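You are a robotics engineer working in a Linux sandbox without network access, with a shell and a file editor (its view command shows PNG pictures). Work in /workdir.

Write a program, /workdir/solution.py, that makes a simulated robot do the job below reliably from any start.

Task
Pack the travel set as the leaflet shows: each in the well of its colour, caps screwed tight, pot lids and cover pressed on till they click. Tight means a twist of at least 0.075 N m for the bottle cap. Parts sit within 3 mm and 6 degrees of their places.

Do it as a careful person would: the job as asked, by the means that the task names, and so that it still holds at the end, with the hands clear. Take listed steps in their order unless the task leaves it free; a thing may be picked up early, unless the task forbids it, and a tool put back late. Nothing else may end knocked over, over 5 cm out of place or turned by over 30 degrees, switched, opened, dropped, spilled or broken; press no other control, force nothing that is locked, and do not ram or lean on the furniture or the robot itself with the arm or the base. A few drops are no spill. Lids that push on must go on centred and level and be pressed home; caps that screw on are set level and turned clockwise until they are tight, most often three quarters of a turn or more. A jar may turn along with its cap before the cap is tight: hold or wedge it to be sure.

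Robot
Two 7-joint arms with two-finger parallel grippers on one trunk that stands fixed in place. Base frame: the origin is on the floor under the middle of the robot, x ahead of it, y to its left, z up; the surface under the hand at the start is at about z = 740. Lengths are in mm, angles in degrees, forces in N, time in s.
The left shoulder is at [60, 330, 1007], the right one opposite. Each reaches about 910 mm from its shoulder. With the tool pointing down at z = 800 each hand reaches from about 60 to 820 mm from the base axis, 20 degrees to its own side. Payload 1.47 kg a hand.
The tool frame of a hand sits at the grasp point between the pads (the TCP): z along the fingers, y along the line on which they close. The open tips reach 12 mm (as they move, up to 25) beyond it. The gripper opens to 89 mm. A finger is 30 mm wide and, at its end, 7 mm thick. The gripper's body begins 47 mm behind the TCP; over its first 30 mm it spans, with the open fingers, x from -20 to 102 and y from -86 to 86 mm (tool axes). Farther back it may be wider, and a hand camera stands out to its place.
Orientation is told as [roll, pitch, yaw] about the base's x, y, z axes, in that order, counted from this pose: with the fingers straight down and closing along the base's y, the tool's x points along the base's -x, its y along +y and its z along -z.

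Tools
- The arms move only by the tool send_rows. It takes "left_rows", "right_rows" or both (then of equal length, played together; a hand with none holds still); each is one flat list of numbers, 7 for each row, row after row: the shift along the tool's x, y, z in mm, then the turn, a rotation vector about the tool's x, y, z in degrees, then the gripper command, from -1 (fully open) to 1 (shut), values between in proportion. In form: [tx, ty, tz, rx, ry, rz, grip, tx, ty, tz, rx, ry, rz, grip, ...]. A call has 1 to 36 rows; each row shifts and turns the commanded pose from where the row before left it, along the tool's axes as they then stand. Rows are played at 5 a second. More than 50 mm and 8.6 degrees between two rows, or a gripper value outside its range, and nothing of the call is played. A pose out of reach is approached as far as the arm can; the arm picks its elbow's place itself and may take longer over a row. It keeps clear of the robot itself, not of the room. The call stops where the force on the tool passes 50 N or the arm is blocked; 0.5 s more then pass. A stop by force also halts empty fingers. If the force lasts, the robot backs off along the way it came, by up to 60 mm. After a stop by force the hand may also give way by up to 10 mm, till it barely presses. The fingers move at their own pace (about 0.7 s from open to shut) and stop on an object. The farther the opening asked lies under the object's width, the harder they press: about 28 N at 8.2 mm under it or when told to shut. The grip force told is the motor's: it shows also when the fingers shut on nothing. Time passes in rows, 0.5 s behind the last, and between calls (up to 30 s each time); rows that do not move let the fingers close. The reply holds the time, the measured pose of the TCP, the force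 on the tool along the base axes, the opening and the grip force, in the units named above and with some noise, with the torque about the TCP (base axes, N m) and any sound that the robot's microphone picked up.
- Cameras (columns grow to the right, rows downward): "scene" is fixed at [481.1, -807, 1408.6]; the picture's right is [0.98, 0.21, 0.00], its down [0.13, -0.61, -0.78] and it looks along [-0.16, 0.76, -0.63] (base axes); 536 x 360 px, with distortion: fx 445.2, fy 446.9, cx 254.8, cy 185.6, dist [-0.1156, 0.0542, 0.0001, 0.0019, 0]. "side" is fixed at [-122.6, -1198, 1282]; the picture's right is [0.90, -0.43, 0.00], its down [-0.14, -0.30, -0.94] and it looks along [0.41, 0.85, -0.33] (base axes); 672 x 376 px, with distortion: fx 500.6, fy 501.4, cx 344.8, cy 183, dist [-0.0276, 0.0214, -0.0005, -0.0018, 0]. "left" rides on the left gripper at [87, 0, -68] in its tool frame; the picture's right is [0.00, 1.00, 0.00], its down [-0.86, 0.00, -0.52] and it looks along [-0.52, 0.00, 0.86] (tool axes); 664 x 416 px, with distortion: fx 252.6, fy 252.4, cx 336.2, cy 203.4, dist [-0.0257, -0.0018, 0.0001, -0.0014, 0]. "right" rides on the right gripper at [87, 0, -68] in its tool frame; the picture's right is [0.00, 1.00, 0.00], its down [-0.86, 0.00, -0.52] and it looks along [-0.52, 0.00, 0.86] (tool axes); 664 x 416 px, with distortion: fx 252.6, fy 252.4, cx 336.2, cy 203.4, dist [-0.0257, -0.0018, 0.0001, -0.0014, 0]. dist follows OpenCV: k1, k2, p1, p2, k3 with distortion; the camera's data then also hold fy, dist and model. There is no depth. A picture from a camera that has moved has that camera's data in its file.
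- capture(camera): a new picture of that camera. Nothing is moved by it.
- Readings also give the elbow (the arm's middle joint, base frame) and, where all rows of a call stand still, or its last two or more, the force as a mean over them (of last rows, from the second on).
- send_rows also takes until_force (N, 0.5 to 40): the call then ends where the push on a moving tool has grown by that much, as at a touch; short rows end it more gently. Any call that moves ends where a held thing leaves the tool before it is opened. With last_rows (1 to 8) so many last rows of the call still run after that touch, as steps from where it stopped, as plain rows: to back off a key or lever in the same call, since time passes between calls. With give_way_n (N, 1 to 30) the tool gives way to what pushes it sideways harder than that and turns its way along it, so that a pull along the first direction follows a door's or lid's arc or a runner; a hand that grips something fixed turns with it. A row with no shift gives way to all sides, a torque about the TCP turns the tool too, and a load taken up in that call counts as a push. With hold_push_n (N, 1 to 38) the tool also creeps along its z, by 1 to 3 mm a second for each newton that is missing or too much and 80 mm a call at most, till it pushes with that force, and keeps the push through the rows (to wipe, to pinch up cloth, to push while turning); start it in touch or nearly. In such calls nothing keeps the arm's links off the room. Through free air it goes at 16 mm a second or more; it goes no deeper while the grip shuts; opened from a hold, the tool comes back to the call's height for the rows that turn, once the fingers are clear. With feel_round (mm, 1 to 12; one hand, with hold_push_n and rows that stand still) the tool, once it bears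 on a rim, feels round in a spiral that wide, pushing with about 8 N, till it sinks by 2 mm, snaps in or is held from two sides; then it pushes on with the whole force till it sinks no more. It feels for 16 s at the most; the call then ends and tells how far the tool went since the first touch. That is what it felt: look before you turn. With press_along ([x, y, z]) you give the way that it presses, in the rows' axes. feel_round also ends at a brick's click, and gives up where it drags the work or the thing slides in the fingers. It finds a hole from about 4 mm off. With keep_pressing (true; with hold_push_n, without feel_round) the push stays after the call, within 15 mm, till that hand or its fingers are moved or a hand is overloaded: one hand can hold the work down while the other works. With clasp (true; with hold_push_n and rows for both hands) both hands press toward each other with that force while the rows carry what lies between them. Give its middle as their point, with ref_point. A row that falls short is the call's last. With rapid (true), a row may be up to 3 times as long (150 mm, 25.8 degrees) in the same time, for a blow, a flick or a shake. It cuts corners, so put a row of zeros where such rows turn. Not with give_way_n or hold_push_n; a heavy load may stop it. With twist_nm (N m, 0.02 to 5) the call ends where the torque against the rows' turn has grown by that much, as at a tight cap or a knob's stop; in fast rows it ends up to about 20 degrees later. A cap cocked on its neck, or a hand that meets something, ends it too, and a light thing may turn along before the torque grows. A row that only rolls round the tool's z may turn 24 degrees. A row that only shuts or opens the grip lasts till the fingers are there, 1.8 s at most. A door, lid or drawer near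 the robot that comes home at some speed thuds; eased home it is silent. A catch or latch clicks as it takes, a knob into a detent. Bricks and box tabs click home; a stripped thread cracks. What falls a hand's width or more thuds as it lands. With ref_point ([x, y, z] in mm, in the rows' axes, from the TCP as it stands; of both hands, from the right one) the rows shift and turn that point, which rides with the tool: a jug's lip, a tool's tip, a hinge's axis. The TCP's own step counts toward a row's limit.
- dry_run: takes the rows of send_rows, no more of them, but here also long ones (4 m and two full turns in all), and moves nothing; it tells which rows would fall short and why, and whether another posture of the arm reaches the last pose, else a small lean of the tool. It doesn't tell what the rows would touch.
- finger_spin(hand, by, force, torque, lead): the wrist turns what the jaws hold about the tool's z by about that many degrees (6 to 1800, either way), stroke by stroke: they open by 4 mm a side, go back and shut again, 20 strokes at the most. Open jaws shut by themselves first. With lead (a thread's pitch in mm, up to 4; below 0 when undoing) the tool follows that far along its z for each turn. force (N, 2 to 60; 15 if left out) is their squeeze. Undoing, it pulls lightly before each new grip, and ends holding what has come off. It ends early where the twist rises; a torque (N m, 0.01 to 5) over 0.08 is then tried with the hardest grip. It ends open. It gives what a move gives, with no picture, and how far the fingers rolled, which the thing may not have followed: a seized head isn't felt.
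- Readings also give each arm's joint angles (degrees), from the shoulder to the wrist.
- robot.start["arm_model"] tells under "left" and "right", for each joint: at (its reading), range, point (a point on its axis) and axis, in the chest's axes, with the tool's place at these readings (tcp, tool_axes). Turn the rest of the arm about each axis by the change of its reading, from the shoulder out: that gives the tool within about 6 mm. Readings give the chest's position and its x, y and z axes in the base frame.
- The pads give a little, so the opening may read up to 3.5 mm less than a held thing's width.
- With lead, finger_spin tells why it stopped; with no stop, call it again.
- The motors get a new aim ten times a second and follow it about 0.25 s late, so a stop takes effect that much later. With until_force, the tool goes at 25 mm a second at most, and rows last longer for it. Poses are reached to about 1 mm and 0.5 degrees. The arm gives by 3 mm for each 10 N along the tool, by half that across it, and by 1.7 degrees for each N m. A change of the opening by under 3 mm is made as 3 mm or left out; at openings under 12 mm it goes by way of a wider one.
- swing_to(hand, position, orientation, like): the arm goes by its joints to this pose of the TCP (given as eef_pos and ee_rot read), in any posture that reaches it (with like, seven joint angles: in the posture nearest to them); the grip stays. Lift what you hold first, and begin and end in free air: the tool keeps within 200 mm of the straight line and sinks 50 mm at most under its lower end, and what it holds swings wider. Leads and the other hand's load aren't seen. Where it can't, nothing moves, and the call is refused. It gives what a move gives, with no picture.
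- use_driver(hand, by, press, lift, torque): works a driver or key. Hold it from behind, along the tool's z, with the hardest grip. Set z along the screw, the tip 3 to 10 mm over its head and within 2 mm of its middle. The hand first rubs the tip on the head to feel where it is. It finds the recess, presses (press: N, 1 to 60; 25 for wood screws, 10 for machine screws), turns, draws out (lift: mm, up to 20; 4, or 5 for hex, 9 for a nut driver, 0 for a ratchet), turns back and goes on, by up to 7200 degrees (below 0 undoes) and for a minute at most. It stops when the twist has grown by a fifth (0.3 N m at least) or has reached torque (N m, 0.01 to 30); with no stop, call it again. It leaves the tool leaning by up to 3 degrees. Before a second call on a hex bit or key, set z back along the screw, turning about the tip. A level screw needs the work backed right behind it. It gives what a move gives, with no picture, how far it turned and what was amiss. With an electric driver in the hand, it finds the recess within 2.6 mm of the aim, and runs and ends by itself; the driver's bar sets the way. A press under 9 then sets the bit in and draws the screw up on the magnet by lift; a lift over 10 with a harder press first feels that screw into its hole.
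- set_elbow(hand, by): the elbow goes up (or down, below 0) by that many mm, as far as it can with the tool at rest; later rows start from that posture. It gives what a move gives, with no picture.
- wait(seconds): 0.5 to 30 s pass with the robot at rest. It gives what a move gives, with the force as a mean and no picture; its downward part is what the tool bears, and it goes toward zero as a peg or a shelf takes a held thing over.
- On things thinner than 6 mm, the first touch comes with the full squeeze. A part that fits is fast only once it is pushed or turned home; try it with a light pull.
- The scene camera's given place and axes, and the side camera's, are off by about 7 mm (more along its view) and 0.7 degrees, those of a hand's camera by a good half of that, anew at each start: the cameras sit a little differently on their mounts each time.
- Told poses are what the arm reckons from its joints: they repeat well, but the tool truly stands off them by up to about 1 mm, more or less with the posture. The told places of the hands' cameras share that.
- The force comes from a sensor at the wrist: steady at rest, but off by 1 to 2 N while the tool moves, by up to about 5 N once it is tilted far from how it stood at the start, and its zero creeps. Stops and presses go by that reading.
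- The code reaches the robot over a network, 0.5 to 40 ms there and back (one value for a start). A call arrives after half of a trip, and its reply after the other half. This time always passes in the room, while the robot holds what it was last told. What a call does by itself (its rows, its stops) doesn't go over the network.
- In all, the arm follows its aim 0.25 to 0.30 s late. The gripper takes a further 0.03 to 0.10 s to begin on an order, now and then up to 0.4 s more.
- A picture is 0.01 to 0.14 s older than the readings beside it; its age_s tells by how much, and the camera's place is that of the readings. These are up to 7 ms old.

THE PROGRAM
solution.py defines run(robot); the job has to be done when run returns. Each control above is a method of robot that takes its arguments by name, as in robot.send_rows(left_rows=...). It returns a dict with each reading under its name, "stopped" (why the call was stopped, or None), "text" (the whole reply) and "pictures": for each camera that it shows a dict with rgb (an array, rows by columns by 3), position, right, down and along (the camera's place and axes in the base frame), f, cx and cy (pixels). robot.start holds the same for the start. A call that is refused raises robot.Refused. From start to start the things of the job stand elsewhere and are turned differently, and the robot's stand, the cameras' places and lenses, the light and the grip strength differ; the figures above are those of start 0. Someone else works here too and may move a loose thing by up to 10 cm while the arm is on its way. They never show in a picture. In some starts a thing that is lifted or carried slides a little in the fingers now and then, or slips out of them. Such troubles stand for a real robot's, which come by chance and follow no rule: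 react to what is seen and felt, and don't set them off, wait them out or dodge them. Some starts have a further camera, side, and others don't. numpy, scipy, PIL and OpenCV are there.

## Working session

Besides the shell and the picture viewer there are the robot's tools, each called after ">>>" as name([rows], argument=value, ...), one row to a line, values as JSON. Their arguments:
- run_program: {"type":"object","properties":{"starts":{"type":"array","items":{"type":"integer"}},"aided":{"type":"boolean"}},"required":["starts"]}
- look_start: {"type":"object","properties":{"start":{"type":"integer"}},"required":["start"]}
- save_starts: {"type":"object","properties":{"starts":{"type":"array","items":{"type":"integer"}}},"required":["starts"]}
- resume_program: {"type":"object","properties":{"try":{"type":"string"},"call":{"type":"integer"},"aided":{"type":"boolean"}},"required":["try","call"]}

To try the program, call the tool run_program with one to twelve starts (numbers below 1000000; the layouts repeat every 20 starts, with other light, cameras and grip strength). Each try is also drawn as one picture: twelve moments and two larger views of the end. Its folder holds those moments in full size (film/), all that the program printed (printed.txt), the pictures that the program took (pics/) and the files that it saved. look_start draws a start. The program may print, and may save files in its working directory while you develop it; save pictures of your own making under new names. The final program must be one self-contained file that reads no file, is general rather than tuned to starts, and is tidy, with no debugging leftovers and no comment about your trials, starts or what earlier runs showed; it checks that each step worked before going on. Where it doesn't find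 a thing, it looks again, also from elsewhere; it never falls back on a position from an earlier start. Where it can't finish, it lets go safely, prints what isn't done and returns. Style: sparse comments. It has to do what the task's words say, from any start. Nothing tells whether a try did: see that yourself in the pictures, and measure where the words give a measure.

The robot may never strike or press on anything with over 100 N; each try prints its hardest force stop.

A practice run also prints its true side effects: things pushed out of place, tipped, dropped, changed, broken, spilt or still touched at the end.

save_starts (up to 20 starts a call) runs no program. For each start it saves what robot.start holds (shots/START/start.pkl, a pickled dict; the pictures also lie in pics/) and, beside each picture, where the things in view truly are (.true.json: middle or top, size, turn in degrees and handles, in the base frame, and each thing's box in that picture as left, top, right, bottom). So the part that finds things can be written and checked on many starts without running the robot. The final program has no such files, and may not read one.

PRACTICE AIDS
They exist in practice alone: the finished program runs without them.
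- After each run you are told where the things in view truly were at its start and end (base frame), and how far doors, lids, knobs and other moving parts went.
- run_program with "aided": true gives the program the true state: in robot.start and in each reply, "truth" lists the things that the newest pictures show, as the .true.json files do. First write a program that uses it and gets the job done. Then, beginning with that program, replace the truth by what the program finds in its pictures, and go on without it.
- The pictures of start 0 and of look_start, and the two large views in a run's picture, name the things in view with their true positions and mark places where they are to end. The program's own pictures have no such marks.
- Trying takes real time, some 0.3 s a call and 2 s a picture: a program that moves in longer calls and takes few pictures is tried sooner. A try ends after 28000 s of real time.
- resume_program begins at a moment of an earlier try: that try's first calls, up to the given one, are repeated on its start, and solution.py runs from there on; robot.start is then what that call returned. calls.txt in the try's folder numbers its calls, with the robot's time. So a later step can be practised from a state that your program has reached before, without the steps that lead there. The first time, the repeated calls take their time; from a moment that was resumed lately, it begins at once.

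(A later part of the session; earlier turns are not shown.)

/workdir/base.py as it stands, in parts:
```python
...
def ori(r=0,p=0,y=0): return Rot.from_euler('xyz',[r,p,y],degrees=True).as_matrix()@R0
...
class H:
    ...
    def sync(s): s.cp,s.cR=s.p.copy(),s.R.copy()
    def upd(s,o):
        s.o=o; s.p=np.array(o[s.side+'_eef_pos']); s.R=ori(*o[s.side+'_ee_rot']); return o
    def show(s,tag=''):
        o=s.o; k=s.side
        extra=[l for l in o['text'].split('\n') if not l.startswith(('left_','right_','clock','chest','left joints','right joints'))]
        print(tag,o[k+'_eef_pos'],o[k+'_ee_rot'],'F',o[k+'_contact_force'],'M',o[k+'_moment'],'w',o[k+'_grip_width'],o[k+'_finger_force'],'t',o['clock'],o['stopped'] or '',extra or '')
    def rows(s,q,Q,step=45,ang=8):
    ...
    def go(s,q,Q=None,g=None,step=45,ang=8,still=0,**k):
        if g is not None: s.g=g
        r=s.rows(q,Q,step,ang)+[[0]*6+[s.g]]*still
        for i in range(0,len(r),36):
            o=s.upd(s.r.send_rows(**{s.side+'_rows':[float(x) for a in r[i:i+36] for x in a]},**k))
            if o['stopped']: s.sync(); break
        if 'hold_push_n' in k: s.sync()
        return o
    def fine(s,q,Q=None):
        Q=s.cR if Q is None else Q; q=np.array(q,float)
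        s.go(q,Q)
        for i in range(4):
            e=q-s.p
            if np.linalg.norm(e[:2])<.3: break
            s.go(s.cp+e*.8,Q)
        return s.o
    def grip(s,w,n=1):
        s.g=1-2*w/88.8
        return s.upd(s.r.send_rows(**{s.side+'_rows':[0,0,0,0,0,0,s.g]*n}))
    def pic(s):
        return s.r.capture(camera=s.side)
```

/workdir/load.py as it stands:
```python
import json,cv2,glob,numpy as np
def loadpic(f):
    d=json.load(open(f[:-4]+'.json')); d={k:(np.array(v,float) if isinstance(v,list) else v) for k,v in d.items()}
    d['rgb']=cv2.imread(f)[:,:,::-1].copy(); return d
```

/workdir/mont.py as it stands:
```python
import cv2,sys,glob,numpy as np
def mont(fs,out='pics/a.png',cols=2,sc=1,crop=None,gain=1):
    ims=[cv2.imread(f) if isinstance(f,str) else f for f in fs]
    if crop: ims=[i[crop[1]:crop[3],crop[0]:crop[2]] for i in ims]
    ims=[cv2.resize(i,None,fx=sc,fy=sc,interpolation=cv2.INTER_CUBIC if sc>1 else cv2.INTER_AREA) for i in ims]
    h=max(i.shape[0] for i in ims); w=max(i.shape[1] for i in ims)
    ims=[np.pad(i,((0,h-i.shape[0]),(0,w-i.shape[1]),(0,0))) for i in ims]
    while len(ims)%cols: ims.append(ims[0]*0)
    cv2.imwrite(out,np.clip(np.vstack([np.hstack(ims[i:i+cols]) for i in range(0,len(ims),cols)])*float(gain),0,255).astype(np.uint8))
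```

```bash
cd /workdir; sed -e 's/\["stopped in row[^"]*"\]//' -e 's/the commanded pose now lies.*got//' runs/005_start0/printed.txt | head -20 | cut -c1-600; python3 -c "
from mont import *
f=sorted(glob.glob('runs/005_start0/pics/*right.png'))[1:]
mont([f[i] for i in (1,2,3,5,6,7,8,9)],gain=1.3)
"
```

```text
pre [328.8, -116.1, 805.8] [0.1, 0.2, -90.6] F [0.0, 0.0, 0.3] M [-0.01, 0.0, -0.01] w 56.0 0.0 t 9.0  
grip [328.8, -116.0, 805.8] [0.1, 0.2, -90.6] F [0.1, 0.1, 0.1] M [-0.02, 0.02, -0.01] w 38.0 27.8 t 10.7  
lift [329.5, -116.8, 890.3] [0.0, 0.0, -90.4] F [0.2, 0.1, -0.4] M [-0.01, 0.03, 0.0] w 38.0 27.6 t 12.0  
over [408.6, -201.5, 834.5] [0.0, 0.0, -90.4] F [0.1, -0.1, -0.6] M [0.01, 0.01, -0.01] w 38.0 28.2 t 15.0  
in [409.1, -201.9, 811.9] [0.0, 0.1, -90.4] F [-0.2, -0.3, 0.3] M [0.01, -0.04, -0.01] w 38.0 27.7 t 17.5 stopped in row 10 (right hand): the force on the tool changed by as much as was asked;  
open [407.9, -202.0, 811.8] [0.0, 0.1, -90.4] F [0.0, -0.2, 0.3] M [0.03, 0.0, 0.0] w 50.0 0.1 t 18.5  
cap [266.3, -174.8, 773.7] [0.2, 0.0, -90.4] F [0.2, -0.1, 0.5] M [0.02, 0.02, -0.01] w 24.8 27.6 t 25.6  
lift [265.0, -175.4, 880.1] [0.2, 0.0, -90.4] F [0.0, 0.0, 0.0] M [-0.01, 0.01, -0.01] w 24.8 27.7 t 27.2  
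over [408.7, -201.6, 850.0] [0.2, 0.0, -90.4] F [-0.1, 0.0, 0.0] M [-0.01, -0.02, -0.01] w 24.8 27.9 t 32.4  
on [408.3, -201.8, 841.8] [0.2, 0.0, -90.4] F [0.3, 0.2, 0.9] M [-0.04, 0.08, -0.01] w 24.8 27.2 t 34.4 stopped in row 7 (right hand): the force on the tool changed by as much as was asked;  
spin [408.1, -201.0, 835.9] [0.5, 0.3, 113.9] F [0.1, 0.0, 0.0] M [0.0, 0.02, -0.01] w 36.8 0.1 t 83.7 the twist at the wrist rose to the torque asked for ['fingers rolled: 717.0', 'strokes: 6', 'stopped: the twist at the wrist rose to the torque asked for']
pot [315.9, -196.4, 792.5] [0.1, 0.1, -90.6] F [0.4, 0.0, 0.3] M [-0.03, 0.03, -0.01] w 35.5 28.4 t 96.6  
lift [315.9, -196.2, 890.4] [0.1, 0.2, -90.6] F [0.2, 0.0, -0.3] M [-0.01, 0.04, -0.01] w 35.5 28.3 t 98.2  
over [408.0, -157.9, 820.6] [0.1, 0.1, -90.6] F [0.4, -0.1, -0.2] M [0.01, 0.06, -0.01] w 35.5 28.3 t 103.3  
in [408.6, -158.1, 816.4] [0.1, 0.2, -90.6] F [-0.1, -0.1, 0.4] M [0.0, 0.0, 0.0] w 35.5 28.0 t 104.6 stopped in row 3 (right hand): the force on the tool changed by as much as was asked;  
open [408.6, -158.1, 816.3] [0.1, 0.1, -90.6] F [-0.1, -0.1, 0.4] M [0.01, -0.02, 0.0] w 45.5 0.0 t 105.5  
lid [243.4, 8.5, 772.2] [0.1, 0.1, -90.6] F [0.0, 0.2, 0.2] M [-0.03, 0.0, 0.0] w 36.0 28.1 t 114.7  
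lift [243.2, 7.9, 880.1] [0.1, 0.1, -90.6] F [0.0, 0.2, 0.1] M [-0.03, 0.01, -0.01] w 36.0 28.3 t 116.3  
over [410.9, -157.0, 820.0] [1.8, 1.0, -90.4] F [1.2, 3.7, 35.2] M [0.05, 0.06, 0.01] w 36.0 28.3 t 122.7  
on [411.2, -157.0, 820.3] [1.6, 1.0, -90.4] F [-0.5, -0.7, 3.3] M [-0.02, 0.09, -0.01] w 36.0 27.9 t 123.8 stopped in row 3 (right hand): the force on the tool changed by as much as was asked;  
```

View /workdir/pics/a.png

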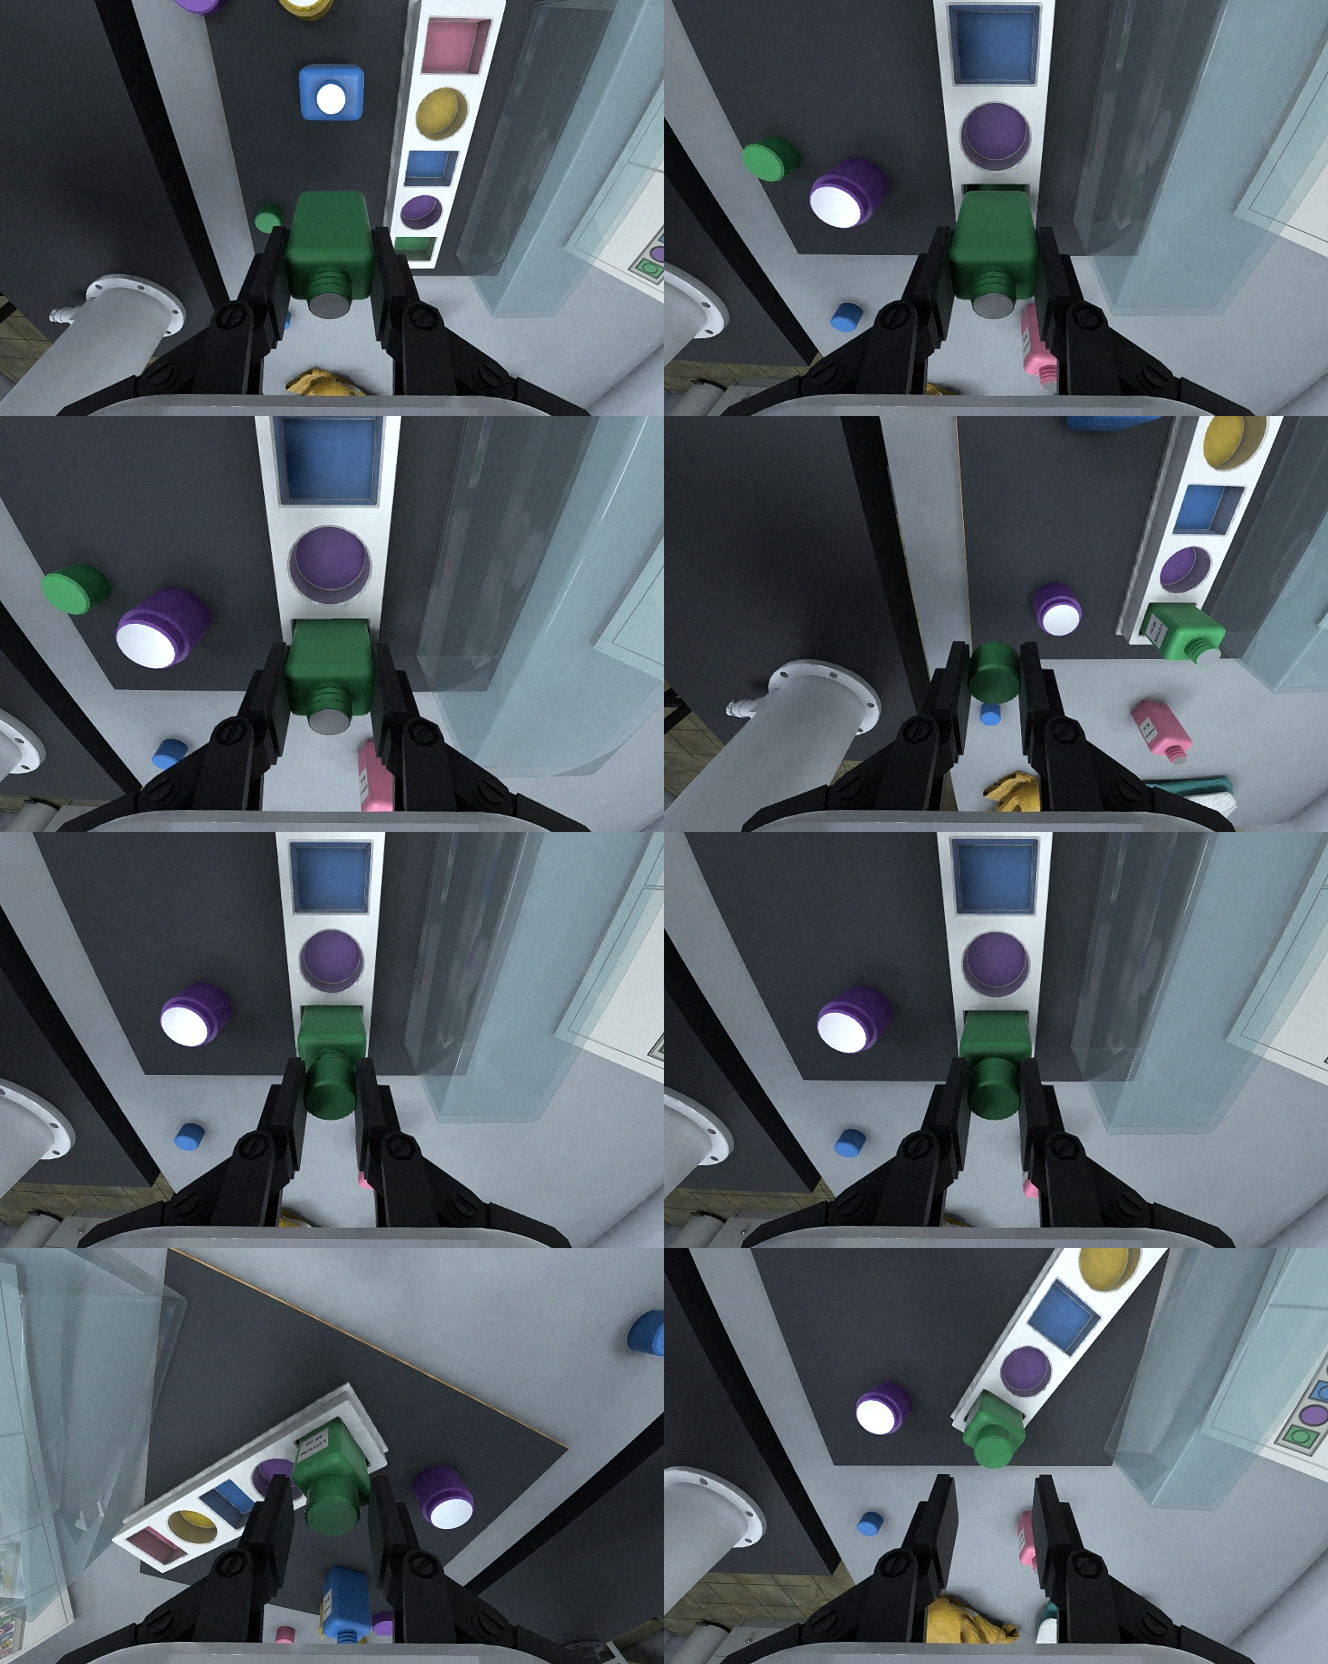

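```bash
cd /workdir; grep -n " 34.4 s" runs/005_start0/calls.txt; sed -i "s/if not l.startswith(('left_'/if not l.startswith(('stopped in','left_'/; s/o\['stopped'\] or ''/(o['stopped'] or '')[:90]/" base.py
cat base.py > solution.py; cat >> solution.py <<'E'
def run(robot):
    R=H(robot,'right'); R.g=1
    def turn(a,n,**k):
        R.upd(robot.send_rows(right_rows=[0,0,0,0,0,a,R.g]*n,**k)); R.sync(); o=R.o
        print(a,n,o['right_eef_pos'],o['right_ee_rot'][2],o['right_contact_force'],o['right_moment'],o['right_grip_width'],o['clock'],(o['stopped'] or '')[:120])
    turn(0,3,hold_push_n=12); R.show()
    for s in range(4):
        for i in range(6 if s<3 else 20):
            if s<3: turn(15,2,hold_push_n=12,twist_nm=0.06)
            else: turn(3,3,hold_push_n=15)
            if R.o['stopped']: break
        R.pic()
        if s==3: break
        R.grip(34); turn(-20,9); R.grip(0); R.show('regrip')
    R.grip(36); R.go(R.p+[0,0,50]); R.pic()
E
```

```text
35:35 34.4 s send_rows
36:36 34.4 s capture
```

>>> resume_program(try="runs/005_start0", call=35)

```text
start 0: the program ran to its end; ended at 88 s after 49 calls; force stops 0; side effects: none; picture: runs/006_start0/film.png
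truly, at the start (base frame, mm): travel case middle [409.0, -116.0, 758.0], turned -90.0 degrees; travel bottle middle [452.0, -349.0, 774.0], turned 74.0 degrees; cream pot middle [314.0, 3.0, 763.0], turned -113.0 degrees; travel bottle middle [330.0, -56.0, 780.0], turned -90.0 degrees; cream pot middle [316.0, -196.0, 763.0], turned -33.0 degrees; travel bottle middle [329.0, -116.0, 780.0], turned -90.0 degrees; bottle cap middle [344.0, 100.0, 748.0], turned -47.0 degrees; pot lid middle [246.0, 89.0, 746.0], turned 144.0 degrees; bottle cap middle [255.0, -347.0, 748.0], turned 33.0 degrees; pot lid middle [243.0, 8.0, 752.0], turned 105.0 degrees; bottle cap middle [266.0, -175.0, 754.0], turned -90.0 degrees; case cover middle [496.0, -117.0, 786.0], turned -90.0 degrees; black work board middle [384.0, -116.0, 743.0], turned -90.0 degrees; travel leaflet middle [693.0, -18.0, 873.0], turned -92.0 degrees
truly, at the end (base frame, mm): travel case middle [496.0, -175.0, 758.0], turned -163.0 degrees; travel bottle middle [452.0, -349.0, 774.0], turned 74.0 degrees; cream pot middle [314.0, 4.0, 763.0], turned -113.0 degrees; travel bottle middle [330.0, -55.0, 780.0], turned -90.0 degrees; cream pot middle [316.0, -195.0, 763.0], turned -33.0 degrees; travel bottle middle [414.0, -201.0, 786.0], turned -163.0 degrees; bottle cap middle [344.0, 100.0, 748.0], turned -47.0 degrees; pot lid middle [246.0, 89.0, 746.0], turned 144.0 degrees; bottle cap middle [255.0, -347.0, 748.0], turned 33.0 degrees; pot lid middle [243.0, 8.0, 752.0], turned 105.0 degrees; bottle cap middle [414.0, -201.0, 819.0], turned 115.0 degrees; case cover middle [643.0, -161.0, 780.0], turned -83.0 degrees; black work board middle [384.0, -116.0, 743.0], turned -90.0 degrees; travel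 leaflet middle [752.0, -19.0, 873.0], turned -83.0 degrees; yellow t-shirt middle [332.0, -602.0, 763.0], its own corners (two of the hem, then the upper outer ends) [[243.0, -622.0, 742.0], [313.0, -681.0, 755.0], [388.0, -690.0, 751.0], [297.0, -501.0, 741.0]], the middle of its top edge [439.0, -635.0, 754.0], 24% lying open
.0] 24.5 49.1 
15 2 [410.4, -199.7, 833.2] 149.9 [-0.6, 0.7, 9.3] [0.08, 0.01, 0.0] 24.5 50.0 
15 2 [410.0, -199.8, 833.2] 123.9 [0.0, -0.3, 0.7] [-0.02, 0.03, -0.02] 24.5 51.2 stopped in row 2 (right hand): the torque grew by the amount asked; the commanded pose is now the measured one
-20 9 [410.5, -199.8, 832.9] -56.2 [0.2, -0.3, 0.2] [0.02, 0.02, -0.01] 34.5 54.5 
regrip [410.6, -199.8, 833.3] [0.4, -0.6, -56.2] F [0.2, -0.1, 0.9] M [0.04, 0.01, -0.01] w 24.5 27.8 t 55.6  
15 2 [411.7, -199.6, 833.3] -64.7 [-0.2, -0.5, 1.1] [-0.1, 0.06, -0.01] 24.5 56.5 stopped in row 2 (right hand): the torque grew by the amount asked; the commanded pose is now the measured one
-20 9 [411.8, -200.4, 834.0] 69.6 [0.0, 0.0, 0.1] [-0.01, 0.0, -0.01] 34.5 61.2 
regrip [412.0, -199.5, 834.1] [-0.4, -0.1, 69.6] F [-0.1, -0.4, 2.8] M [-0.01, 0.01, -0.01] w 24.5 27.6 t 63.0  
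3 3 [412.4, -199.3, 833.7] 60.9 [-3.0, -2.0, 15.2] [0.01, 0.14, 0.02] 24.5 64.1 
3 3 [412.4, -199.4, 833.6] 51.8 [-1.4, -0.6, 14.5] [0.06, 0.13, 0.01] 24.5 65.2 
3 3 [412.4, -199.1, 833.4] 42.6 [-1.4, -2.0, 15.3] [-0.02, 0.05, 0.0] 24.5 66.4 
3 3 [412.6, -199.3, 833.3] 33.7 [-1.3, -0.3, 15.0] [-0.01, 0.04, 0.0] 24.5 67.5 
3 3 [412.6, -199.0, 833.2] 25.0 [-1.3, -1.6, 15.6] [-0.03, 0.14, 0.01] 24.5 68.7 
3 3 [412.7, -199.2, 833.1] 15.8 [-0.2, -0.1, 14.9] [-0.01, 0.09, 0.01] 24.5 69.8 
3 3 [412.9, -199.0, 833.0] 6.7 [-0.9, -0.4, 14.8] [0.0, 0.13, 0.0] 24.5 70.9 
3 3 [413.1, -198.6, 833.1] -2.1 [-0.9, -1.4, 14.8] [-0.06, 0.12, 0.0] 24.5 72.1 
3 3 [413.3, -199.0, 833.0] -11.3 [0.2, 0.0, 14.4] [-0.01, 0.01, 0.0] 24.5 73.2 
3 3 [413.3, -198.9, 832.8] -20.2 [-2.0, -0.6, 17.6] [-0.1, 0.2, 0.02] 24.5 74.6 
3 3 [413.2, -198.9, 833.1] -29.2 [0.5, -0.4, 14.9] [-0.14, 0.19, 0.12] 24.5 75.7 
3 3 [414.3, -199.2, 832.9] -37.9 [1.5, -1.0, 14.7] [-0.23, 0.12, 0.25] 24.5 76.8 
3 3 [415.0, -199.3, 832.9] -46.7 [1.2, -2.3, 17.1] [-0.28, 0.15, 0.22] 24.5 78.0 
3 3 [414.9, -199.2, 833.0] -55.9 [1.8, -1.6, 16.1] [-0.29, 0.14, 0.24] 24.5 79.1 
3 3 [413.6, -199.0, 833.0] -64.6 [0.4, -1.2, 17.0] [-0.24, 0.28, 0.34] 24.5 80.3 
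3 3 [413.4, -198.9, 833.0] -73.5 [0.4, -0.8, 14.9] [-0.13, 0.24, 0.38] 24.5 81.4 
3 3 [413.1, -198.6, 832.9] -82.6 [-0.1, -1.8, 17.0] [-0.17, 0.27, 0.4] 24.5 82.5 
3 3 [413.3, -198.8, 832.9] -91.4 [-0.9, -2.7, 15.8] [-0.14, 0.4, 0.34] 24.5 83.7 
3 3 [413.0, -198.8, 832.9] -100.7 [-0.4, -1.1, 15.2] [-0.1, 0.21, 0.28] 24.5 84.8 
3 3 [413.4, -199.2, 833.0] -110.0 [-0.1, -0.9, 15.2] [-0.11, 0.26, 0.25] 24.5 86.0
```

```bash
cd /workdir; head -12 runs/006_start0/printed.txt | cut -c1-400;  python3 -c "
from mont import *
f=sorted(glob.glob('runs/006_start0/pics/*right.png'))
print(f)
mont(f[-5:],gain=1.3,cols=3,sc=.7)
"
```

```text
0 3 [409.4, -201.1, 841.5] -90.5 [-3.1, -2.4, 13.9] [-0.08, 0.25, 0.0] 24.8 35.5 
 [409.4, -201.1, 841.5] [0.1, 0.1, -90.5] F [-3.1, -2.4, 13.9] M [-0.08, 0.25, 0.0] w 24.8 28.0 t 35.5  
15 2 [409.8, -200.8, 841.3] -120.2 [-2.2, -2.3, 11.1] [-0.06, 0.17, 0.01] 24.8 36.5 
15 2 [409.9, -200.8, 841.1] -150.3 [-0.2, -1.7, 9.9] [-0.1, -0.01, 0.01] 24.8 37.4 
15 2 [410.0, -201.1, 840.8] 179.6 [-0.9, -2.0, 9.8] [-0.04, 0.06, 0.01] 24.8 38.4 
15 2 [410.1, -201.1, 840.6] 149.7 [-0.2, -1.7, 10.0] [-0.1, 0.04, 0.0] 24.8 39.3 
15 2 [409.8, -201.1, 840.3] 119.7 [-1.3, -2.6, 12.5] [-0.09, 0.15, 0.01] 24.8 40.2 
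15 2 [409.6, -201.0, 840.1] 89.7 [-0.9, -1.3, 9.7] [-0.11, 0.12, 0.01] 24.8 41.2 
-20 9 [408.6, -202.0, 834.5] -90.3 [0.0, 0.1, 0.1] [-0.03, 0.0, -0.01] 34.5 45.1 
regrip [408.6, -202.0, 834.5] [0.0, 0.1, -90.4] F [0.3, 0.1, 0.2] M [-0.02, 0.03, -0.01] w 24.5 28.2 t 46.0  
15 2 [409.8, -200.6, 834.1] -120.2 [-3.0, -2.1, 13.8] [-0.02, 0.21, 0.01] 24.5 47.1 
15 2 [409.5, -200.5, 833.8] -150.1 [-1.3, -0.4, 10.0] [0.06, 0.15, 0.01] 24.5 48.0 
['runs/006_start0/pics/051_right.png', 'runs/006_start0/pics/062_right.png', 'runs/006_start0/pics/068_right.png', 'runs/006_start0/pics/097_right.png', 'runs/006_start0/pics/100_right.png']
```

View /workdir/pics/a.png

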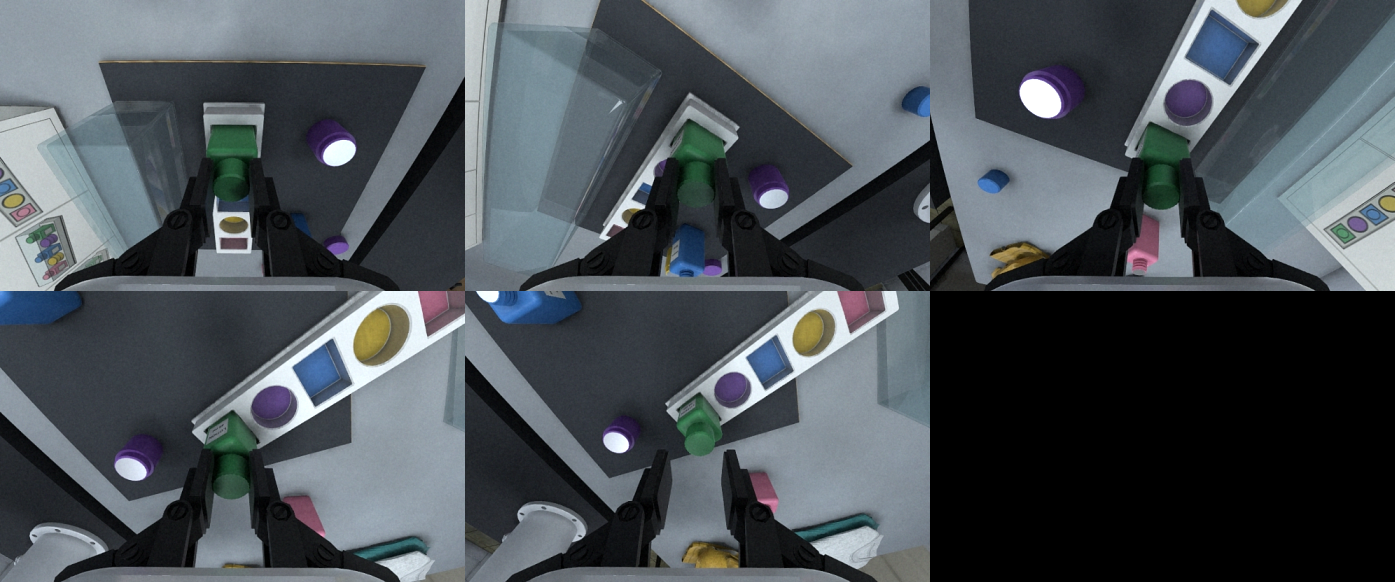

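```bash
cd /workdir; cat base.py > solution.py; cat >> solution.py <<'E'
def run(robot):
    R=H(robot,'right'); R.g=1
    def turn(a,n,dz=0,**k):
        R.upd(robot.send_rows(right_rows=[0,0,dz,0,0,a,R.g]*n,**k)); R.sync(); o=R.o
        print(a,n,o['right_eef_pos'],o['right_ee_rot'][2],o['right_contact_force'],o['right_moment'],o['right_grip_width'],(o['stopped'] or '')[:60],[l for l in o['text'].split('\n') if 'sound' in l or 'crack' in l])
    def relax():
        for i in range(4):
            f=R.o['right_contact_force'][2]
            if f<1.5: break
            turn(0,2,-f*.2)
    R.grip(33); turn(0,2,-1.5); R.grip(0)
    for s in range(3):
        turn(0,2,hold_push_n=12)
        turn(20,10,hold_push_n=12,twist_nm=0.06)
        relax(); R.grip(34); turn(-20,10); R.grip(0)
    for i in range(26):
        turn(3,3 if i<9 else 2,hold_push_n=25)
        if R.o['right_moment'][2]>.3: break
    relax()
    R.grip(36); R.go(R.p+[0,0,50]); R.pic()
E
```

```text
(no output)
```

>>> resume_program(try="runs/005_start0", call=35)

```text
start 0: the program ran to its end; ended at 82 s after 37 calls; force stops 0; side effects: none; picture: runs/007_start0/film.png
truly, at the start (base frame, mm): travel case middle [409.0, -116.0, 758.0], turned -90.0 degrees; travel bottle middle [452.0, -349.0, 774.0], turned 74.0 degrees; cream pot middle [314.0, 3.0, 763.0], turned -113.0 degrees; travel bottle middle [330.0, -56.0, 780.0], turned -90.0 degrees; cream pot middle [316.0, -196.0, 763.0], turned -33.0 degrees; travel bottle middle [329.0, -116.0, 780.0], turned -90.0 degrees; bottle cap middle [344.0, 100.0, 748.0], turned -47.0 degrees; pot lid middle [246.0, 89.0, 746.0], turned 144.0 degrees; bottle cap middle [255.0, -347.0, 748.0], turned 33.0 degrees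; pot lid middle [243.0, 8.0, 752.0], turned 105.0 degrees; bottle cap middle [266.0, -175.0, 754.0], turned -90.0 degrees; case cover middle [496.0, -117.0, 786.0], turned -90.0 degrees; black work board middle [384.0, -116.0, 743.0], turned -90.0 degrees; travel leaflet middle [693.0, -18.0, 873.0], turned -92.0 degrees
truly, at the end (base frame, mm): travel case middle [429.0, -118.0, 758.0], turned -104.0 degrees; travel bottle middle [452.0, -349.0, 774.0], turned 74.0 degrees; cream pot middle [314.0, 4.0, 763.0], turned -113.0 degrees; travel bottle middle [330.0, -56.0, 780.0], turned -90.0 degrees; cream pot middle [316.0, -195.0, 763.0], turned -33.0 degrees; travel bottle middle [408.0, -202.0, 786.0], turned -106.0 degrees; bottle cap middle [344.0, 100.0, 748.0], turned -47.0 degrees; pot lid middle [246.0, 89.0, 746.0], turned 144.0 degrees; bottle cap middle [255.0, -347.0, 748.0], turned 33.0 degrees; pot lid middle [243.0, 8.0, 752.0], turned 105.0 degrees; bottle cap middle [408.0, -202.0, 817.0], turned -39.0 degrees; case cover middle [506.0, -118.0, 786.0], turned -95.0 degrees; black work board middle [384.0, -116.0, 743.0], turned -90.0 degrees; travel leaflet middle [693.0, -18.0, 873.0], turned -92.0 degrees; yellow t-shirt middle [332.0, -602.0, 763.0], its own corners (two of the hem, then the upper outer ends) [[243.0, -622.0, 742.0], [313.0, -681.0, 755.0], [388.0, -690.0, 751.0], [297.0, -501.0, 741.0]], the middle of its top edge [439.0, -635.0, 754.0], 24% lying open
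0 2 [408.1, -201.8, 844.9] -90.4 [0.1, 0.0, 0.1] [0.0, 0.0, -0.01] 33.5  []
0 2 [409.9, -201.0, 844.5] -90.4 [-4.6, -2.5, 15.9] [-0.03, 0.21, 0.0] 24.8  []
20 10 [409.6, -201.1, 842.8] 69.9 [-1.8, -2.0, 12.2] [-0.1, 0.2, 0.0] 24.8  []
0 2 [408.7, -201.0, 843.0] 69.9 [1.1, -0.2, 2.6] [0.04, 0.01, -0.02] 24.8  []
0 2 [408.3, -201.1, 843.0] 69.9 [0.0, -0.3, 0.8] [0.05, 0.01, -0.01] 24.8  []
-20 10 [408.1, -201.6, 843.2] -90.2 [0.2, 0.1, 0.7] [-0.01, 0.02, 0.01] 34.5  []
0 2 [409.6, -201.0, 843.2] -90.3 [-3.2, -2.5, 15.0] [-0.07, 0.16, 0.01] 24.8  []
20 10 [410.4, -200.6, 841.2] 69.6 [-0.6, 0.4, 11.0] [0.0, 0.13, 0.0] 24.8  []
0 2 [409.5, -201.1, 841.5] 69.6 [0.6, 0.9, 3.8] [0.0, -0.01, 0.0] 24.8  []
0 2 [408.6, -201.4, 841.7] 69.6 [0.3, 0.2, 0.6] [-0.02, -0.06, 0.0] 24.8  []
-20 10 [408.4, -201.9, 841.8] -90.0 [-0.1, 0.2, 0.4] [-0.03, -0.01, -0.01] 34.0  []
0 2 [410.0, -201.1, 841.7] -90.5 [-3.2, -2.3, 14.5] [-0.03, 0.12, 0.0] 24.8  []
20 10 [410.4, -200.5, 839.6] 69.7 [-1.1, 0.4, 11.3] [-0.03, 0.11, 0.01] 24.8  []
0 2 [408.9, -201.1, 839.6] 69.7 [0.2, -0.2, 4.1] [0.0, 0.02, 0.0] 24.8  []
0 2 [407.9, -201.6, 839.9] 69.7 [0.7, 0.3, 0.5] [-0.02, 0.0, -0.02] 24.8  []
-20 10 [408.4, -202.1, 839.8] -90.3 [0.1, 0.1, -0.1] [-0.02, 0.01, -0.01] 33.5  []
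3 3 [410.6, -200.1, 837.1] -99.2 [-4.1, -1.1, 19.3] [-0.05, 0.14, 0.0] 24.8  []
3 3 [410.9, -200.0, 834.1] -108.3 [-4.9, -1.9, 21.5] [0.03, 0.22, 0.01] 24.8  []
3 3 [411.7, -199.6, 833.0] -117.3 [-5.9, -2.4, 25.0] [0.03, 0.24, 0.06] 24.5  []
3 3 [412.0, -199.5, 832.9] -126.0 [-4.5, -2.9, 25.9] [0.05, 0.26, 0.12] 24.5  []
3 3 [412.9, -199.3, 832.9] -134.7 [-2.4, -0.9, 24.5] [-0.15, 0.23, 0.21] 24.5  []
3 3 [414.6, -199.6, 833.0] -143.9 [2.1, -1.5, 22.5] [-0.12, 0.22, 0.27] 24.5  []
3 3 [415.5, -199.6, 832.9] -152.6 [2.1, -3.4, 26.0] [-0.25, 0.29, 0.36] 24.5  []
0 2 [411.5, -200.5, 832.9] -153.1 [1.9, 0.3, 8.7] [0.03, 0.02, 0.0] 24.5  []
0 2 [408.8, -200.7, 833.2] -153.1 [1.1, 0.5, 2.3] [-0.01, -0.03, -0.02] 24.5  []
0 2 [408.1, -202.0, 833.0] -153.0 [0.4, 0.5, 1.0] [0.05, 0.0, 0.01] 24.5  []
```

```bash
cd /workdir; head -30 runs/007_start0/printed.txt | cut -c1-200
```

```text
0 2 [408.1, -201.8, 844.9] -90.4 [0.1, 0.0, 0.1] [0.0, 0.0, -0.01] 33.5  []
0 2 [409.9, -201.0, 844.5] -90.4 [-4.6, -2.5, 15.9] [-0.03, 0.21, 0.0] 24.8  []
20 10 [409.6, -201.1, 842.8] 69.9 [-1.8, -2.0, 12.2] [-0.1, 0.2, 0.0] 24.8  []
0 2 [408.7, -201.0, 843.0] 69.9 [1.1, -0.2, 2.6] [0.04, 0.01, -0.02] 24.8  []
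0 2 [408.3, -201.1, 843.0] 69.9 [0.0, -0.3, 0.8] [0.05, 0.01, -0.01] 24.8  []
-20 10 [408.1, -201.6, 843.2] -90.2 [0.2, 0.1, 0.7] [-0.01, 0.02, 0.01] 34.5  []
0 2 [409.6, -201.0, 843.2] -90.3 [-3.2, -2.5, 15.0] [-0.07, 0.16, 0.01] 24.8  []
20 10 [410.4, -200.6, 841.2] 69.6 [-0.6, 0.4, 11.0] [0.0, 0.13, 0.0] 24.8  []
0 2 [409.5, -201.1, 841.5] 69.6 [0.6, 0.9, 3.8] [0.0, -0.01, 0.0] 24.8  []
0 2 [408.6, -201.4, 841.7] 69.6 [0.3, 0.2, 0.6] [-0.02, -0.06, 0.0] 24.8  []
-20 10 [408.4, -201.9, 841.8] -90.0 [-0.1, 0.2, 0.4] [-0.03, -0.01, -0.01] 34.0  []
0 2 [410.0, -201.1, 841.7] -90.5 [-3.2, -2.3, 14.5] [-0.03, 0.12, 0.0] 24.8  []
20 10 [410.4, -200.5, 839.6] 69.7 [-1.1, 0.4, 11.3] [-0.03, 0.11, 0.01] 24.8  []
0 2 [408.9, -201.1, 839.6] 69.7 [0.2, -0.2, 4.1] [0.0, 0.02, 0.0] 24.8  []
0 2 [407.9, -201.6, 839.9] 69.7 [0.7, 0.3, 0.5] [-0.02, 0.0, -0.02] 24.8  []
-20 10 [408.4, -202.1, 839.8] -90.3 [0.1, 0.1, -0.1] [-0.02, 0.01, -0.01] 33.5  []
3 3 [410.6, -200.1, 837.1] -99.2 [-4.1, -1.1, 19.3] [-0.05, 0.14, 0.0] 24.8  []
3 3 [410.9, -200.0, 834.1] -108.3 [-4.9, -1.9, 21.5] [0.03, 0.22, 0.01] 24.8  []
3 3 [411.7, -199.6, 833.0] -117.3 [-5.9, -2.4, 25.0] [0.03, 0.24, 0.06] 24.5  []
3 3 [412.0, -199.5, 832.9] -126.0 [-4.5, -2.9, 25.9] [0.05, 0.26, 0.12] 24.5  []
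3 3 [412.9, -199.3, 832.9] -134.7 [-2.4, -0.9, 24.5] [-0.15, 0.23, 0.21] 24.5  []
3 3 [414.6, -199.6, 833.0] -143.9 [2.1, -1.5, 22.5] [-0.12, 0.22, 0.27] 24.5  []
3 3 [415.5, -199.6, 832.9] -152.6 [2.1, -3.4, 26.0] [-0.25, 0.29, 0.36] 24.5  []
0 2 [411.5, -200.5, 832.9] -153.1 [1.9, 0.3, 8.7] [0.03, 0.02, 0.0] 24.5  []
0 2 [408.8, -200.7, 833.2] -153.1 [1.1, 0.5, 2.3] [-0.01, -0.03, -0.02] 24.5  []
0 2 [408.1, -202.0, 833.0] -153.0 [0.4, 0.5, 1.0] [0.05, 0.0, 0.01] 24.5  []
```

```bash
cd /workdir; cat base.py > solution.py; cat >> solution.py <<'E'
def run(robot):
    R=H(robot,'right'); R.g=1
    def turn(a,n,dz=0,q=0,**k):
        R.upd(robot.send_rows(right_rows=[0,0,dz,0,0,a,R.g]*n,**k)); R.sync(); o=R.o
        if not q: print(a,n,o['right_eef_pos'],o['right_ee_rot'][2],o['right_contact_force'],o['right_moment'],(o['stopped'] or '')[:60],[l for l in o['text'].split('\n') if 'sound' in l or 'crack' in l])
    def relax():
        for i in range(4):
            f=R.o['right_contact_force'][2]
            if f<1.5: break
            turn(0,2,-f*.2,q=1)
    R.grip(33); turn(0,2,-1.5,q=1); R.grip(0)
    for s in range(3):
        turn(0,2,hold_push_n=10,q=1)
        turn(20,10,hold_push_n=10,twist_nm=0.06)
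        relax(); R.grip(34); turn(-20,10,q=1); R.grip(0)
    n=0
    for i in range(26):
        turn(4,2,hold_push_n=11)
        n+= R.o['right_moment'][2]>.13
        if n>2: break
    turn(0,3,hold_push_n=11)
    relax(); turn(0,3)
    R.grip(36); R.go(R.p+[0,0,50]); R.pic()
E
```

```text
(no output)
```

>>> resume_program(try="runs/005_start0", call=35)

```text
start 0: the program ran to its end; ended at 91 s after 49 calls; force stops 0; side effects: none; picture: runs/008_start0/film.png
truly, at the start (base frame, mm): travel case middle [409.0, -116.0, 758.0], turned -90.0 degrees; travel bottle middle [452.0, -349.0, 774.0], turned 74.0 degrees; cream pot middle [314.0, 3.0, 763.0], turned -113.0 degrees; travel bottle middle [330.0, -56.0, 780.0], turned -90.0 degrees; cream pot middle [316.0, -196.0, 763.0], turned -33.0 degrees; travel bottle middle [329.0, -116.0, 780.0], turned -90.0 degrees; bottle cap middle [344.0, 100.0, 748.0], turned -47.0 degrees; pot lid middle [246.0, 89.0, 746.0], turned 144.0 degrees; bottle cap middle [255.0, -347.0, 748.0], turned 33.0 degrees; pot lid middle [243.0, 8.0, 752.0], turned 105.0 degrees; bottle cap middle [266.0, -175.0, 754.0], turned -90.0 degrees; case cover middle [496.0, -117.0, 786.0], turned -90.0 degrees; black work board middle [384.0, -116.0, 743.0], turned -90.0 degrees; travel leaflet middle [693.0, -18.0, 873.0], turned -92.0 degrees
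truly, at the end (base frame, mm): travel case middle [429.0, -118.0, 758.0], turned -103.0 degrees; travel bottle middle [452.0, -349.0, 774.0], turned 74.0 degrees; cream pot middle [314.0, 4.0, 763.0], turned -113.0 degrees; travel bottle middle [330.0, -56.0, 780.0], turned -90.0 degrees; cream pot middle [316.0, -195.0, 763.0], turned -33.0 degrees; travel bottle middle [409.0, -202.0, 786.0], turned -106.0 degrees; bottle cap middle [344.0, 100.0, 748.0], turned -47.0 degrees; pot lid middle [246.0, 89.0, 746.0], turned 144.0 degrees; bottle cap middle [255.0, -347.0, 748.0], turned 33.0 degrees; pot lid middle [243.0, 8.0, 752.0], turned 105.0 degrees; bottle cap middle [409.0, -202.0, 817.0], turned -106.0 degrees; case cover middle [505.0, -118.0, 786.0], turned -94.0 degrees; black work board middle [384.0, -116.0, 743.0], turned -90.0 degrees; travel leaflet middle [693.0, -18.0, 873.0], turned -92.0 degrees; yellow t-shirt middle [332.0, -602.0, 763.0], its own corners (two of the hem, then the upper outer ends) [[243.0, -622.0, 742.0], [313.0, -681.0, 755.0], [388.0, -690.0, 751.0], [297.0, -501.0, 741.0]], the middle of its top edge [439.0, -635.0, 754.0], 24% lying open
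20 10 [409.5, -201.0, 843.0] 69.8 [-1.6, -1.6, 8.8] [-0.07, 0.14, 0.0]  []
20 10 [410.2, -200.4, 841.5] 69.7 [-0.2, 0.6, 8.5] [-0.05, 0.14, 0.0]  []
20 10 [409.6, -200.8, 839.5] 69.9 [-2.3, -1.5, 10.8] [-0.06, 0.14, 0.01]  []
4 2 [409.5, -201.5, 839.1] -98.1 [-3.2, -2.4, 14.4] [-0.05, 0.15, 0.01]  []
4 2 [409.8, -201.2, 839.1] -106.2 [-1.6, -1.9, 10.2] [-0.06, 0.06, 0.01]  []
4 2 [409.7, -201.2, 839.0] -114.1 [-0.6, -1.2, 9.7] [-0.03, 0.0, 0.0]  []
4 2 [409.7, -201.0, 839.0] -122.3 [-0.5, -1.5, 9.7] [-0.05, 0.0, 0.0]  []
4 2 [409.9, -201.0, 838.8] -130.0 [-1.6, -0.7, 11.6] [0.05, 0.04, 0.01]  []
4 2 [410.2, -200.9, 839.0] -138.0 [-1.3, -1.5, 11.8] [-0.03, 0.05, 0.01]  []
4 2 [410.1, -200.5, 838.9] -146.1 [-1.6, -1.0, 11.6] [0.03, 0.01, 0.0]  []
4 2 [410.2, -200.8, 838.8] -154.1 [-1.0, -0.4, 11.1] [0.05, 0.11, 0.01]  []
4 2 [410.4, -200.6, 838.8] -162.0 [-2.5, 0.7, 12.3] [0.11, 0.05, 0.0]  []
4 2 [410.5, -200.7, 838.7] -170.1 [-1.9, 0.0, 11.9] [-0.04, -0.01, 0.02]  []
4 2 [410.4, -200.6, 838.6] -178.1 [-2.0, -0.2, 12.0] [0.0, 0.04, 0.01]  []
4 2 [410.7, -200.6, 838.6] 173.9 [-1.7, 0.5, 11.5] [-0.03, 0.02, 0.03]  []
4 2 [410.6, -200.5, 838.6] 166.0 [-1.3, 0.5, 11.8] [-0.08, 0.06, 0.07]  []
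4 2 [410.3, -200.2, 838.3] 157.9 [-1.3, -0.5, 12.2] [-0.03, 0.09, 0.06]  []
4 2 [410.6, -200.1, 838.3] 150.1 [-1.0, 0.5, 10.0] [-0.02, 0.06, 0.14]  []
4 2 [411.5, -200.4, 838.4] 141.9 [1.1, -1.3, 10.5] [-0.08, -0.01, 0.14]  []
4 2 [411.3, -200.2, 838.4] 134.1 [1.6, -0.3, 9.3] [-0.04, -0.02, 0.19]  []
0 3 [411.3, -200.2, 838.4] 134.1 [0.2, 0.0, 10.5] [-0.04, 0.03, 0.17]  []
0 3 [408.5, -200.9, 838.4] 133.6 [-0.2, -0.1, 0.7] [-0.02, 0.02, -0.01]  []
```

```bash
cd /workdir
cat base.py > solution.py; cat >> solution.py <<'E'
def run(robot):
    L=H(robot,'left'); R=H(robot,'right')
    L.go([330,400,1000])
    Q=ori(0,0,-90.35)
    def well(i): return np.array([409-0.26*i,-116-42.8*i])
    def at(xy,z): return [xy[0],xy[1],z]
    def creep(n,d):
        for i in range(n):
            R.go(R.cp-[0,0,d],still=2); R.show('  c')
            if R.o['right_contact_force'][2]>33: break
    R.go([380,-116,950],Q)
    p=[316,-196]; R.go(at(p,890)); R.grip(52); R.fine(at(p,746+20+24.1)); R.grip(0); R.show('pot'); R.pic()
    w=well(1); R.go(at(p,890),still=2); R.go(at(w,890)); R.fine(at(w,770+44+5)); R.show('over'); R.pic()
    R.go(at(w,785),step=3,until_force=6); R.show('in'); R.pic()
    R.grip(46); R.go(at(w,880))
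    p=[243,8]; R.go(at(p,880)); R.grip(52); R.fine(at(p,746+2+24.1)); R.grip(0); R.show('lid'); R.pic()
    R.go(at(p,880),still=2); R.go(at(w,880)); R.fine(at(w,752+35+26+5)); R.show('over'); R.pic()
    R.go(at(w,795),step=1.5,until_force=3); R.show('on'); R.pic()
    creep(3,2); R.go(R.cp+[0,0,5])
    R.grip(46); R.go(at(w,840)); R.pic(); R.grip(12); R.go(at(w,800),step=2,until_force=3); R.show('press2');R.pic()
    creep(9,2)
    R.go(at(w,900)); R.pic()
    p=[496,-116.5]; R.grip(78); R.go(at(p,900)); R.fine(at(p,827-25+21.2)); R.grip(0); R.show('cover'); R.pic()
    R.go(at(p,920),still=2); R.show('lift'); R.pic(); w=well(0); R.go(at(w,920)); R.fine(at(w,823+24+5)); R.show('over'); R.pic()
    R.go(at(w,815),step=2,until_force=3); R.show('on'); R.pic()
    creep(3,2); R.go(R.cp+[0,0,5])
    R.grip(75); R.go(at(w,880)); R.pic(); R.grip(20); R.go(at(w,840),step=2,until_force=3); R.show('press2'); creep(9,2); R.go(at(w,950)); R.pic()
E
```

```text
(no output)
```

>>> run_program(starts=[0])

```text
start 0: the program ran to its end; ended at 98 s after 100 calls; force stops 0; side effects: none; picture: runs/009_start0/film.png
truly, at the start (base frame, mm): travel case middle [409.0, -116.0, 758.0], turned -90.0 degrees; travel bottle middle [452.0, -349.0, 774.0], turned 74.0 degrees; cream pot middle [314.0, 3.0, 763.0], turned -113.0 degrees; travel bottle middle [330.0, -56.0, 780.0], turned -90.0 degrees; cream pot middle [316.0, -196.0, 763.0], turned -33.0 degrees; travel bottle middle [329.0, -116.0, 780.0], turned -90.0 degrees; bottle cap middle [344.0, 100.0, 748.0], turned -47.0 degrees; pot lid middle [246.0, 89.0, 746.0], turned 144.0 degrees; bottle cap middle [255.0, -347.0, 748.0], turned 33.0 degrees; pot lid middle [243.0, 8.0, 752.0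], turned 105.0 degrees; bottle cap middle [266.0, -175.0, 754.0], turned -90.0 degrees; case cover middle [496.0, -117.0, 786.0], turned -90.0 degrees; black work board middle [384.0, -116.0, 743.0], turned -90.0 degrees; travel leaflet middle [693.0, -18.0, 873.0], turned -92.0 degrees
truly, at the end (base frame, mm): travel case middle [406.0, -114.0, 758.0], turned -90.0 degrees; travel bottle middle [452.0, -349.0, 774.0], turned 74.0 degrees; cream pot middle [314.0, 4.0, 763.0], turned -113.0 degrees; travel bottle middle [330.0, -55.0, 780.0], turned -90.0 degrees; cream pot middle [405.0, -157.0, 769.0], turned -32.0 degrees; travel bottle middle [330.0, -115.0, 780.0], turned -90.0 degrees; bottle cap middle [344.0, 100.0, 748.0], turned -47.0 degrees; pot lid middle [246.0, 89.0, 746.0], turned 144.0 degrees; bottle cap middle [255.0, -347.0, 748.0], turned 33.0 degrees; pot lid middle [405.0, -157.0, 786.0], turned 105.0 degrees; bottle cap middle [266.0, -175.0, 754.0], turned -90.0 degrees; case cover middle [407.0, -113.0, 793.0], turned -90.0 degrees; black work board middle [385.0, -116.0, 743.0], turned -90.0 degrees; travel leaflet middle [693.0, -18.0, 873.0], turned -92.0 degrees
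.7 t 56.4  ['heard: snap']
  c [411.9, -157.0, 816.3] [0.0, 0.1, -90.4] F [-3.2, -2.6, 21.7] M [-0.11, 0.29, 0.0] w 11.5 0.0 t 58.2  
  c [412.1, -156.9, 816.2] [0.0, 0.1, -90.4] F [-3.8, -3.0, 26.0] M [-0.17, 0.3, 0.0] w 11.5 0.2 t 59.3  
  c [412.7, -156.8, 816.0] [0.0, 0.1, -90.4] F [-4.7, -3.9, 30.4] M [-0.17, 0.41, 0.01] w 12.0 0.1 t 60.5  
  c [413.0, -156.6, 815.9] [0.0, 0.2, -90.4] F [-5.3, -4.5, 34.8] M [-0.19, 0.45, 0.01] w 12.0 0.6 t 61.6  
cover [496.0, -116.5, 822.4] [-0.1, -0.1, -90.3] F [-0.3, -0.1, 0.9] M [-0.1, 0.01, -0.05] w 58.0 27.7 t 70.0  
lift [496.1, -116.3, 919.3] [-0.1, -0.1, -90.3] F [0.3, -0.2, -0.6] M [0.03, 0.05, -0.01] w 58.0 28.5 t 71.6  
over [409.0, -115.4, 851.8] [-0.1, -0.1, -90.3] F [0.3, 0.0, -0.5] M [0.0, 0.04, -0.01] w 58.0 27.1 t 76.6  
on [409.7, -115.2, 846.6] [0.0, -0.1, -90.3] F [-0.4, -0.2, 0.6] M [0.03, -0.06, -0.02] w 58.0 28.0 t 78.2 stopped in row 5 (right hand): the force on the tool changed by as much as was asked; the  
  c [410.0, -115.0, 846.5] [0.0, -0.1, -90.3] F [-1.4, -1.0, 4.5] M [-0.03, -0.05, -0.01] w 58.0 26.9 t 79.4  
  c [410.0, -114.7, 846.3] [0.3, -0.1, -90.4] F [-1.5, -1.8, 8.6] M [-0.09, -0.09, -0.01] w 58.0 28.2 t 80.5  
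  c [409.9, -114.5, 846.3] [0.3, -0.1, -90.4] F [-2.6, -1.1, 10.7] M [-0.1, -0.08, -0.04] w 58.0 27.9 t 81.7  
press2 [408.6, -116.0, 870.9] [0.2, -0.1, -90.2] F [0.0, 0.0, 1.2] M [0.02, 0.01, 0.0] w 20.0 0.2 t 87.0 stopped in row 6 (right hand): the force on the tool changed by as much as was asked; the  
  c [409.0, -115.9, 870.5] [0.3, -0.1, -90.3] F [-0.6, -0.8, 3.7] M [-0.01, 0.01, 0.0] w 19.5 0.0 t 88.2  
  c [409.7, -115.9, 870.0] [0.5, 0.0, -90.3] F [-0.1, -1.2, 5.7] M [-0.03, -0.06, 0.0] w 20.0 0.0 t 89.3  
  c [410.8, -115.7, 869.0] [0.7, 0.1, -90.3] F [1.9, -1.0, 6.9] M [-0.02, -0.12, -0.01] w 20.5 1.2 t 90.5  
  c [411.6, -115.5, 868.3] [0.9, 0.1, -90.4] F [1.7, -1.7, 9.6] M [-0.04, -0.18, -0.01] w 20.5 0.6 t 91.6  
  c [412.2, -115.4, 867.5] [1.0, 0.2, -90.4] F [2.9, -1.7, 10.7] M [-0.05, -0.18, 0.02] w 20.5 1.3 t 92.7  
  c [412.9, -115.3, 866.3] [1.2, 0.2, -90.4] F [2.9, -1.8, 12.3] M [-0.11, -0.26, -0.01] w 20.5 1.3 t 93.9  
  c [408.6, -115.8, 858.4] [0.2, 0.0, -90.2] F [-0.3, -0.1, 3.8] M [0.04, 0.03, -0.01] w 20.0 0.1 t 95.0  ['heard: snap']
  c [409.0, -115.8, 858.4] [0.1, 0.0, -90.2] F [-2.1, -0.3, 7.0] M [0.03, 0.11, -0.01] w 20.0 0.7 t 96.2  
  c [409.1, -115.8, 858.3] [0.2, 0.1, -90.2] F [-2.1, -0.8, 10.8] M [-0.05, 0.15, 0.0] w 20.0 0.5 t 97.3
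```

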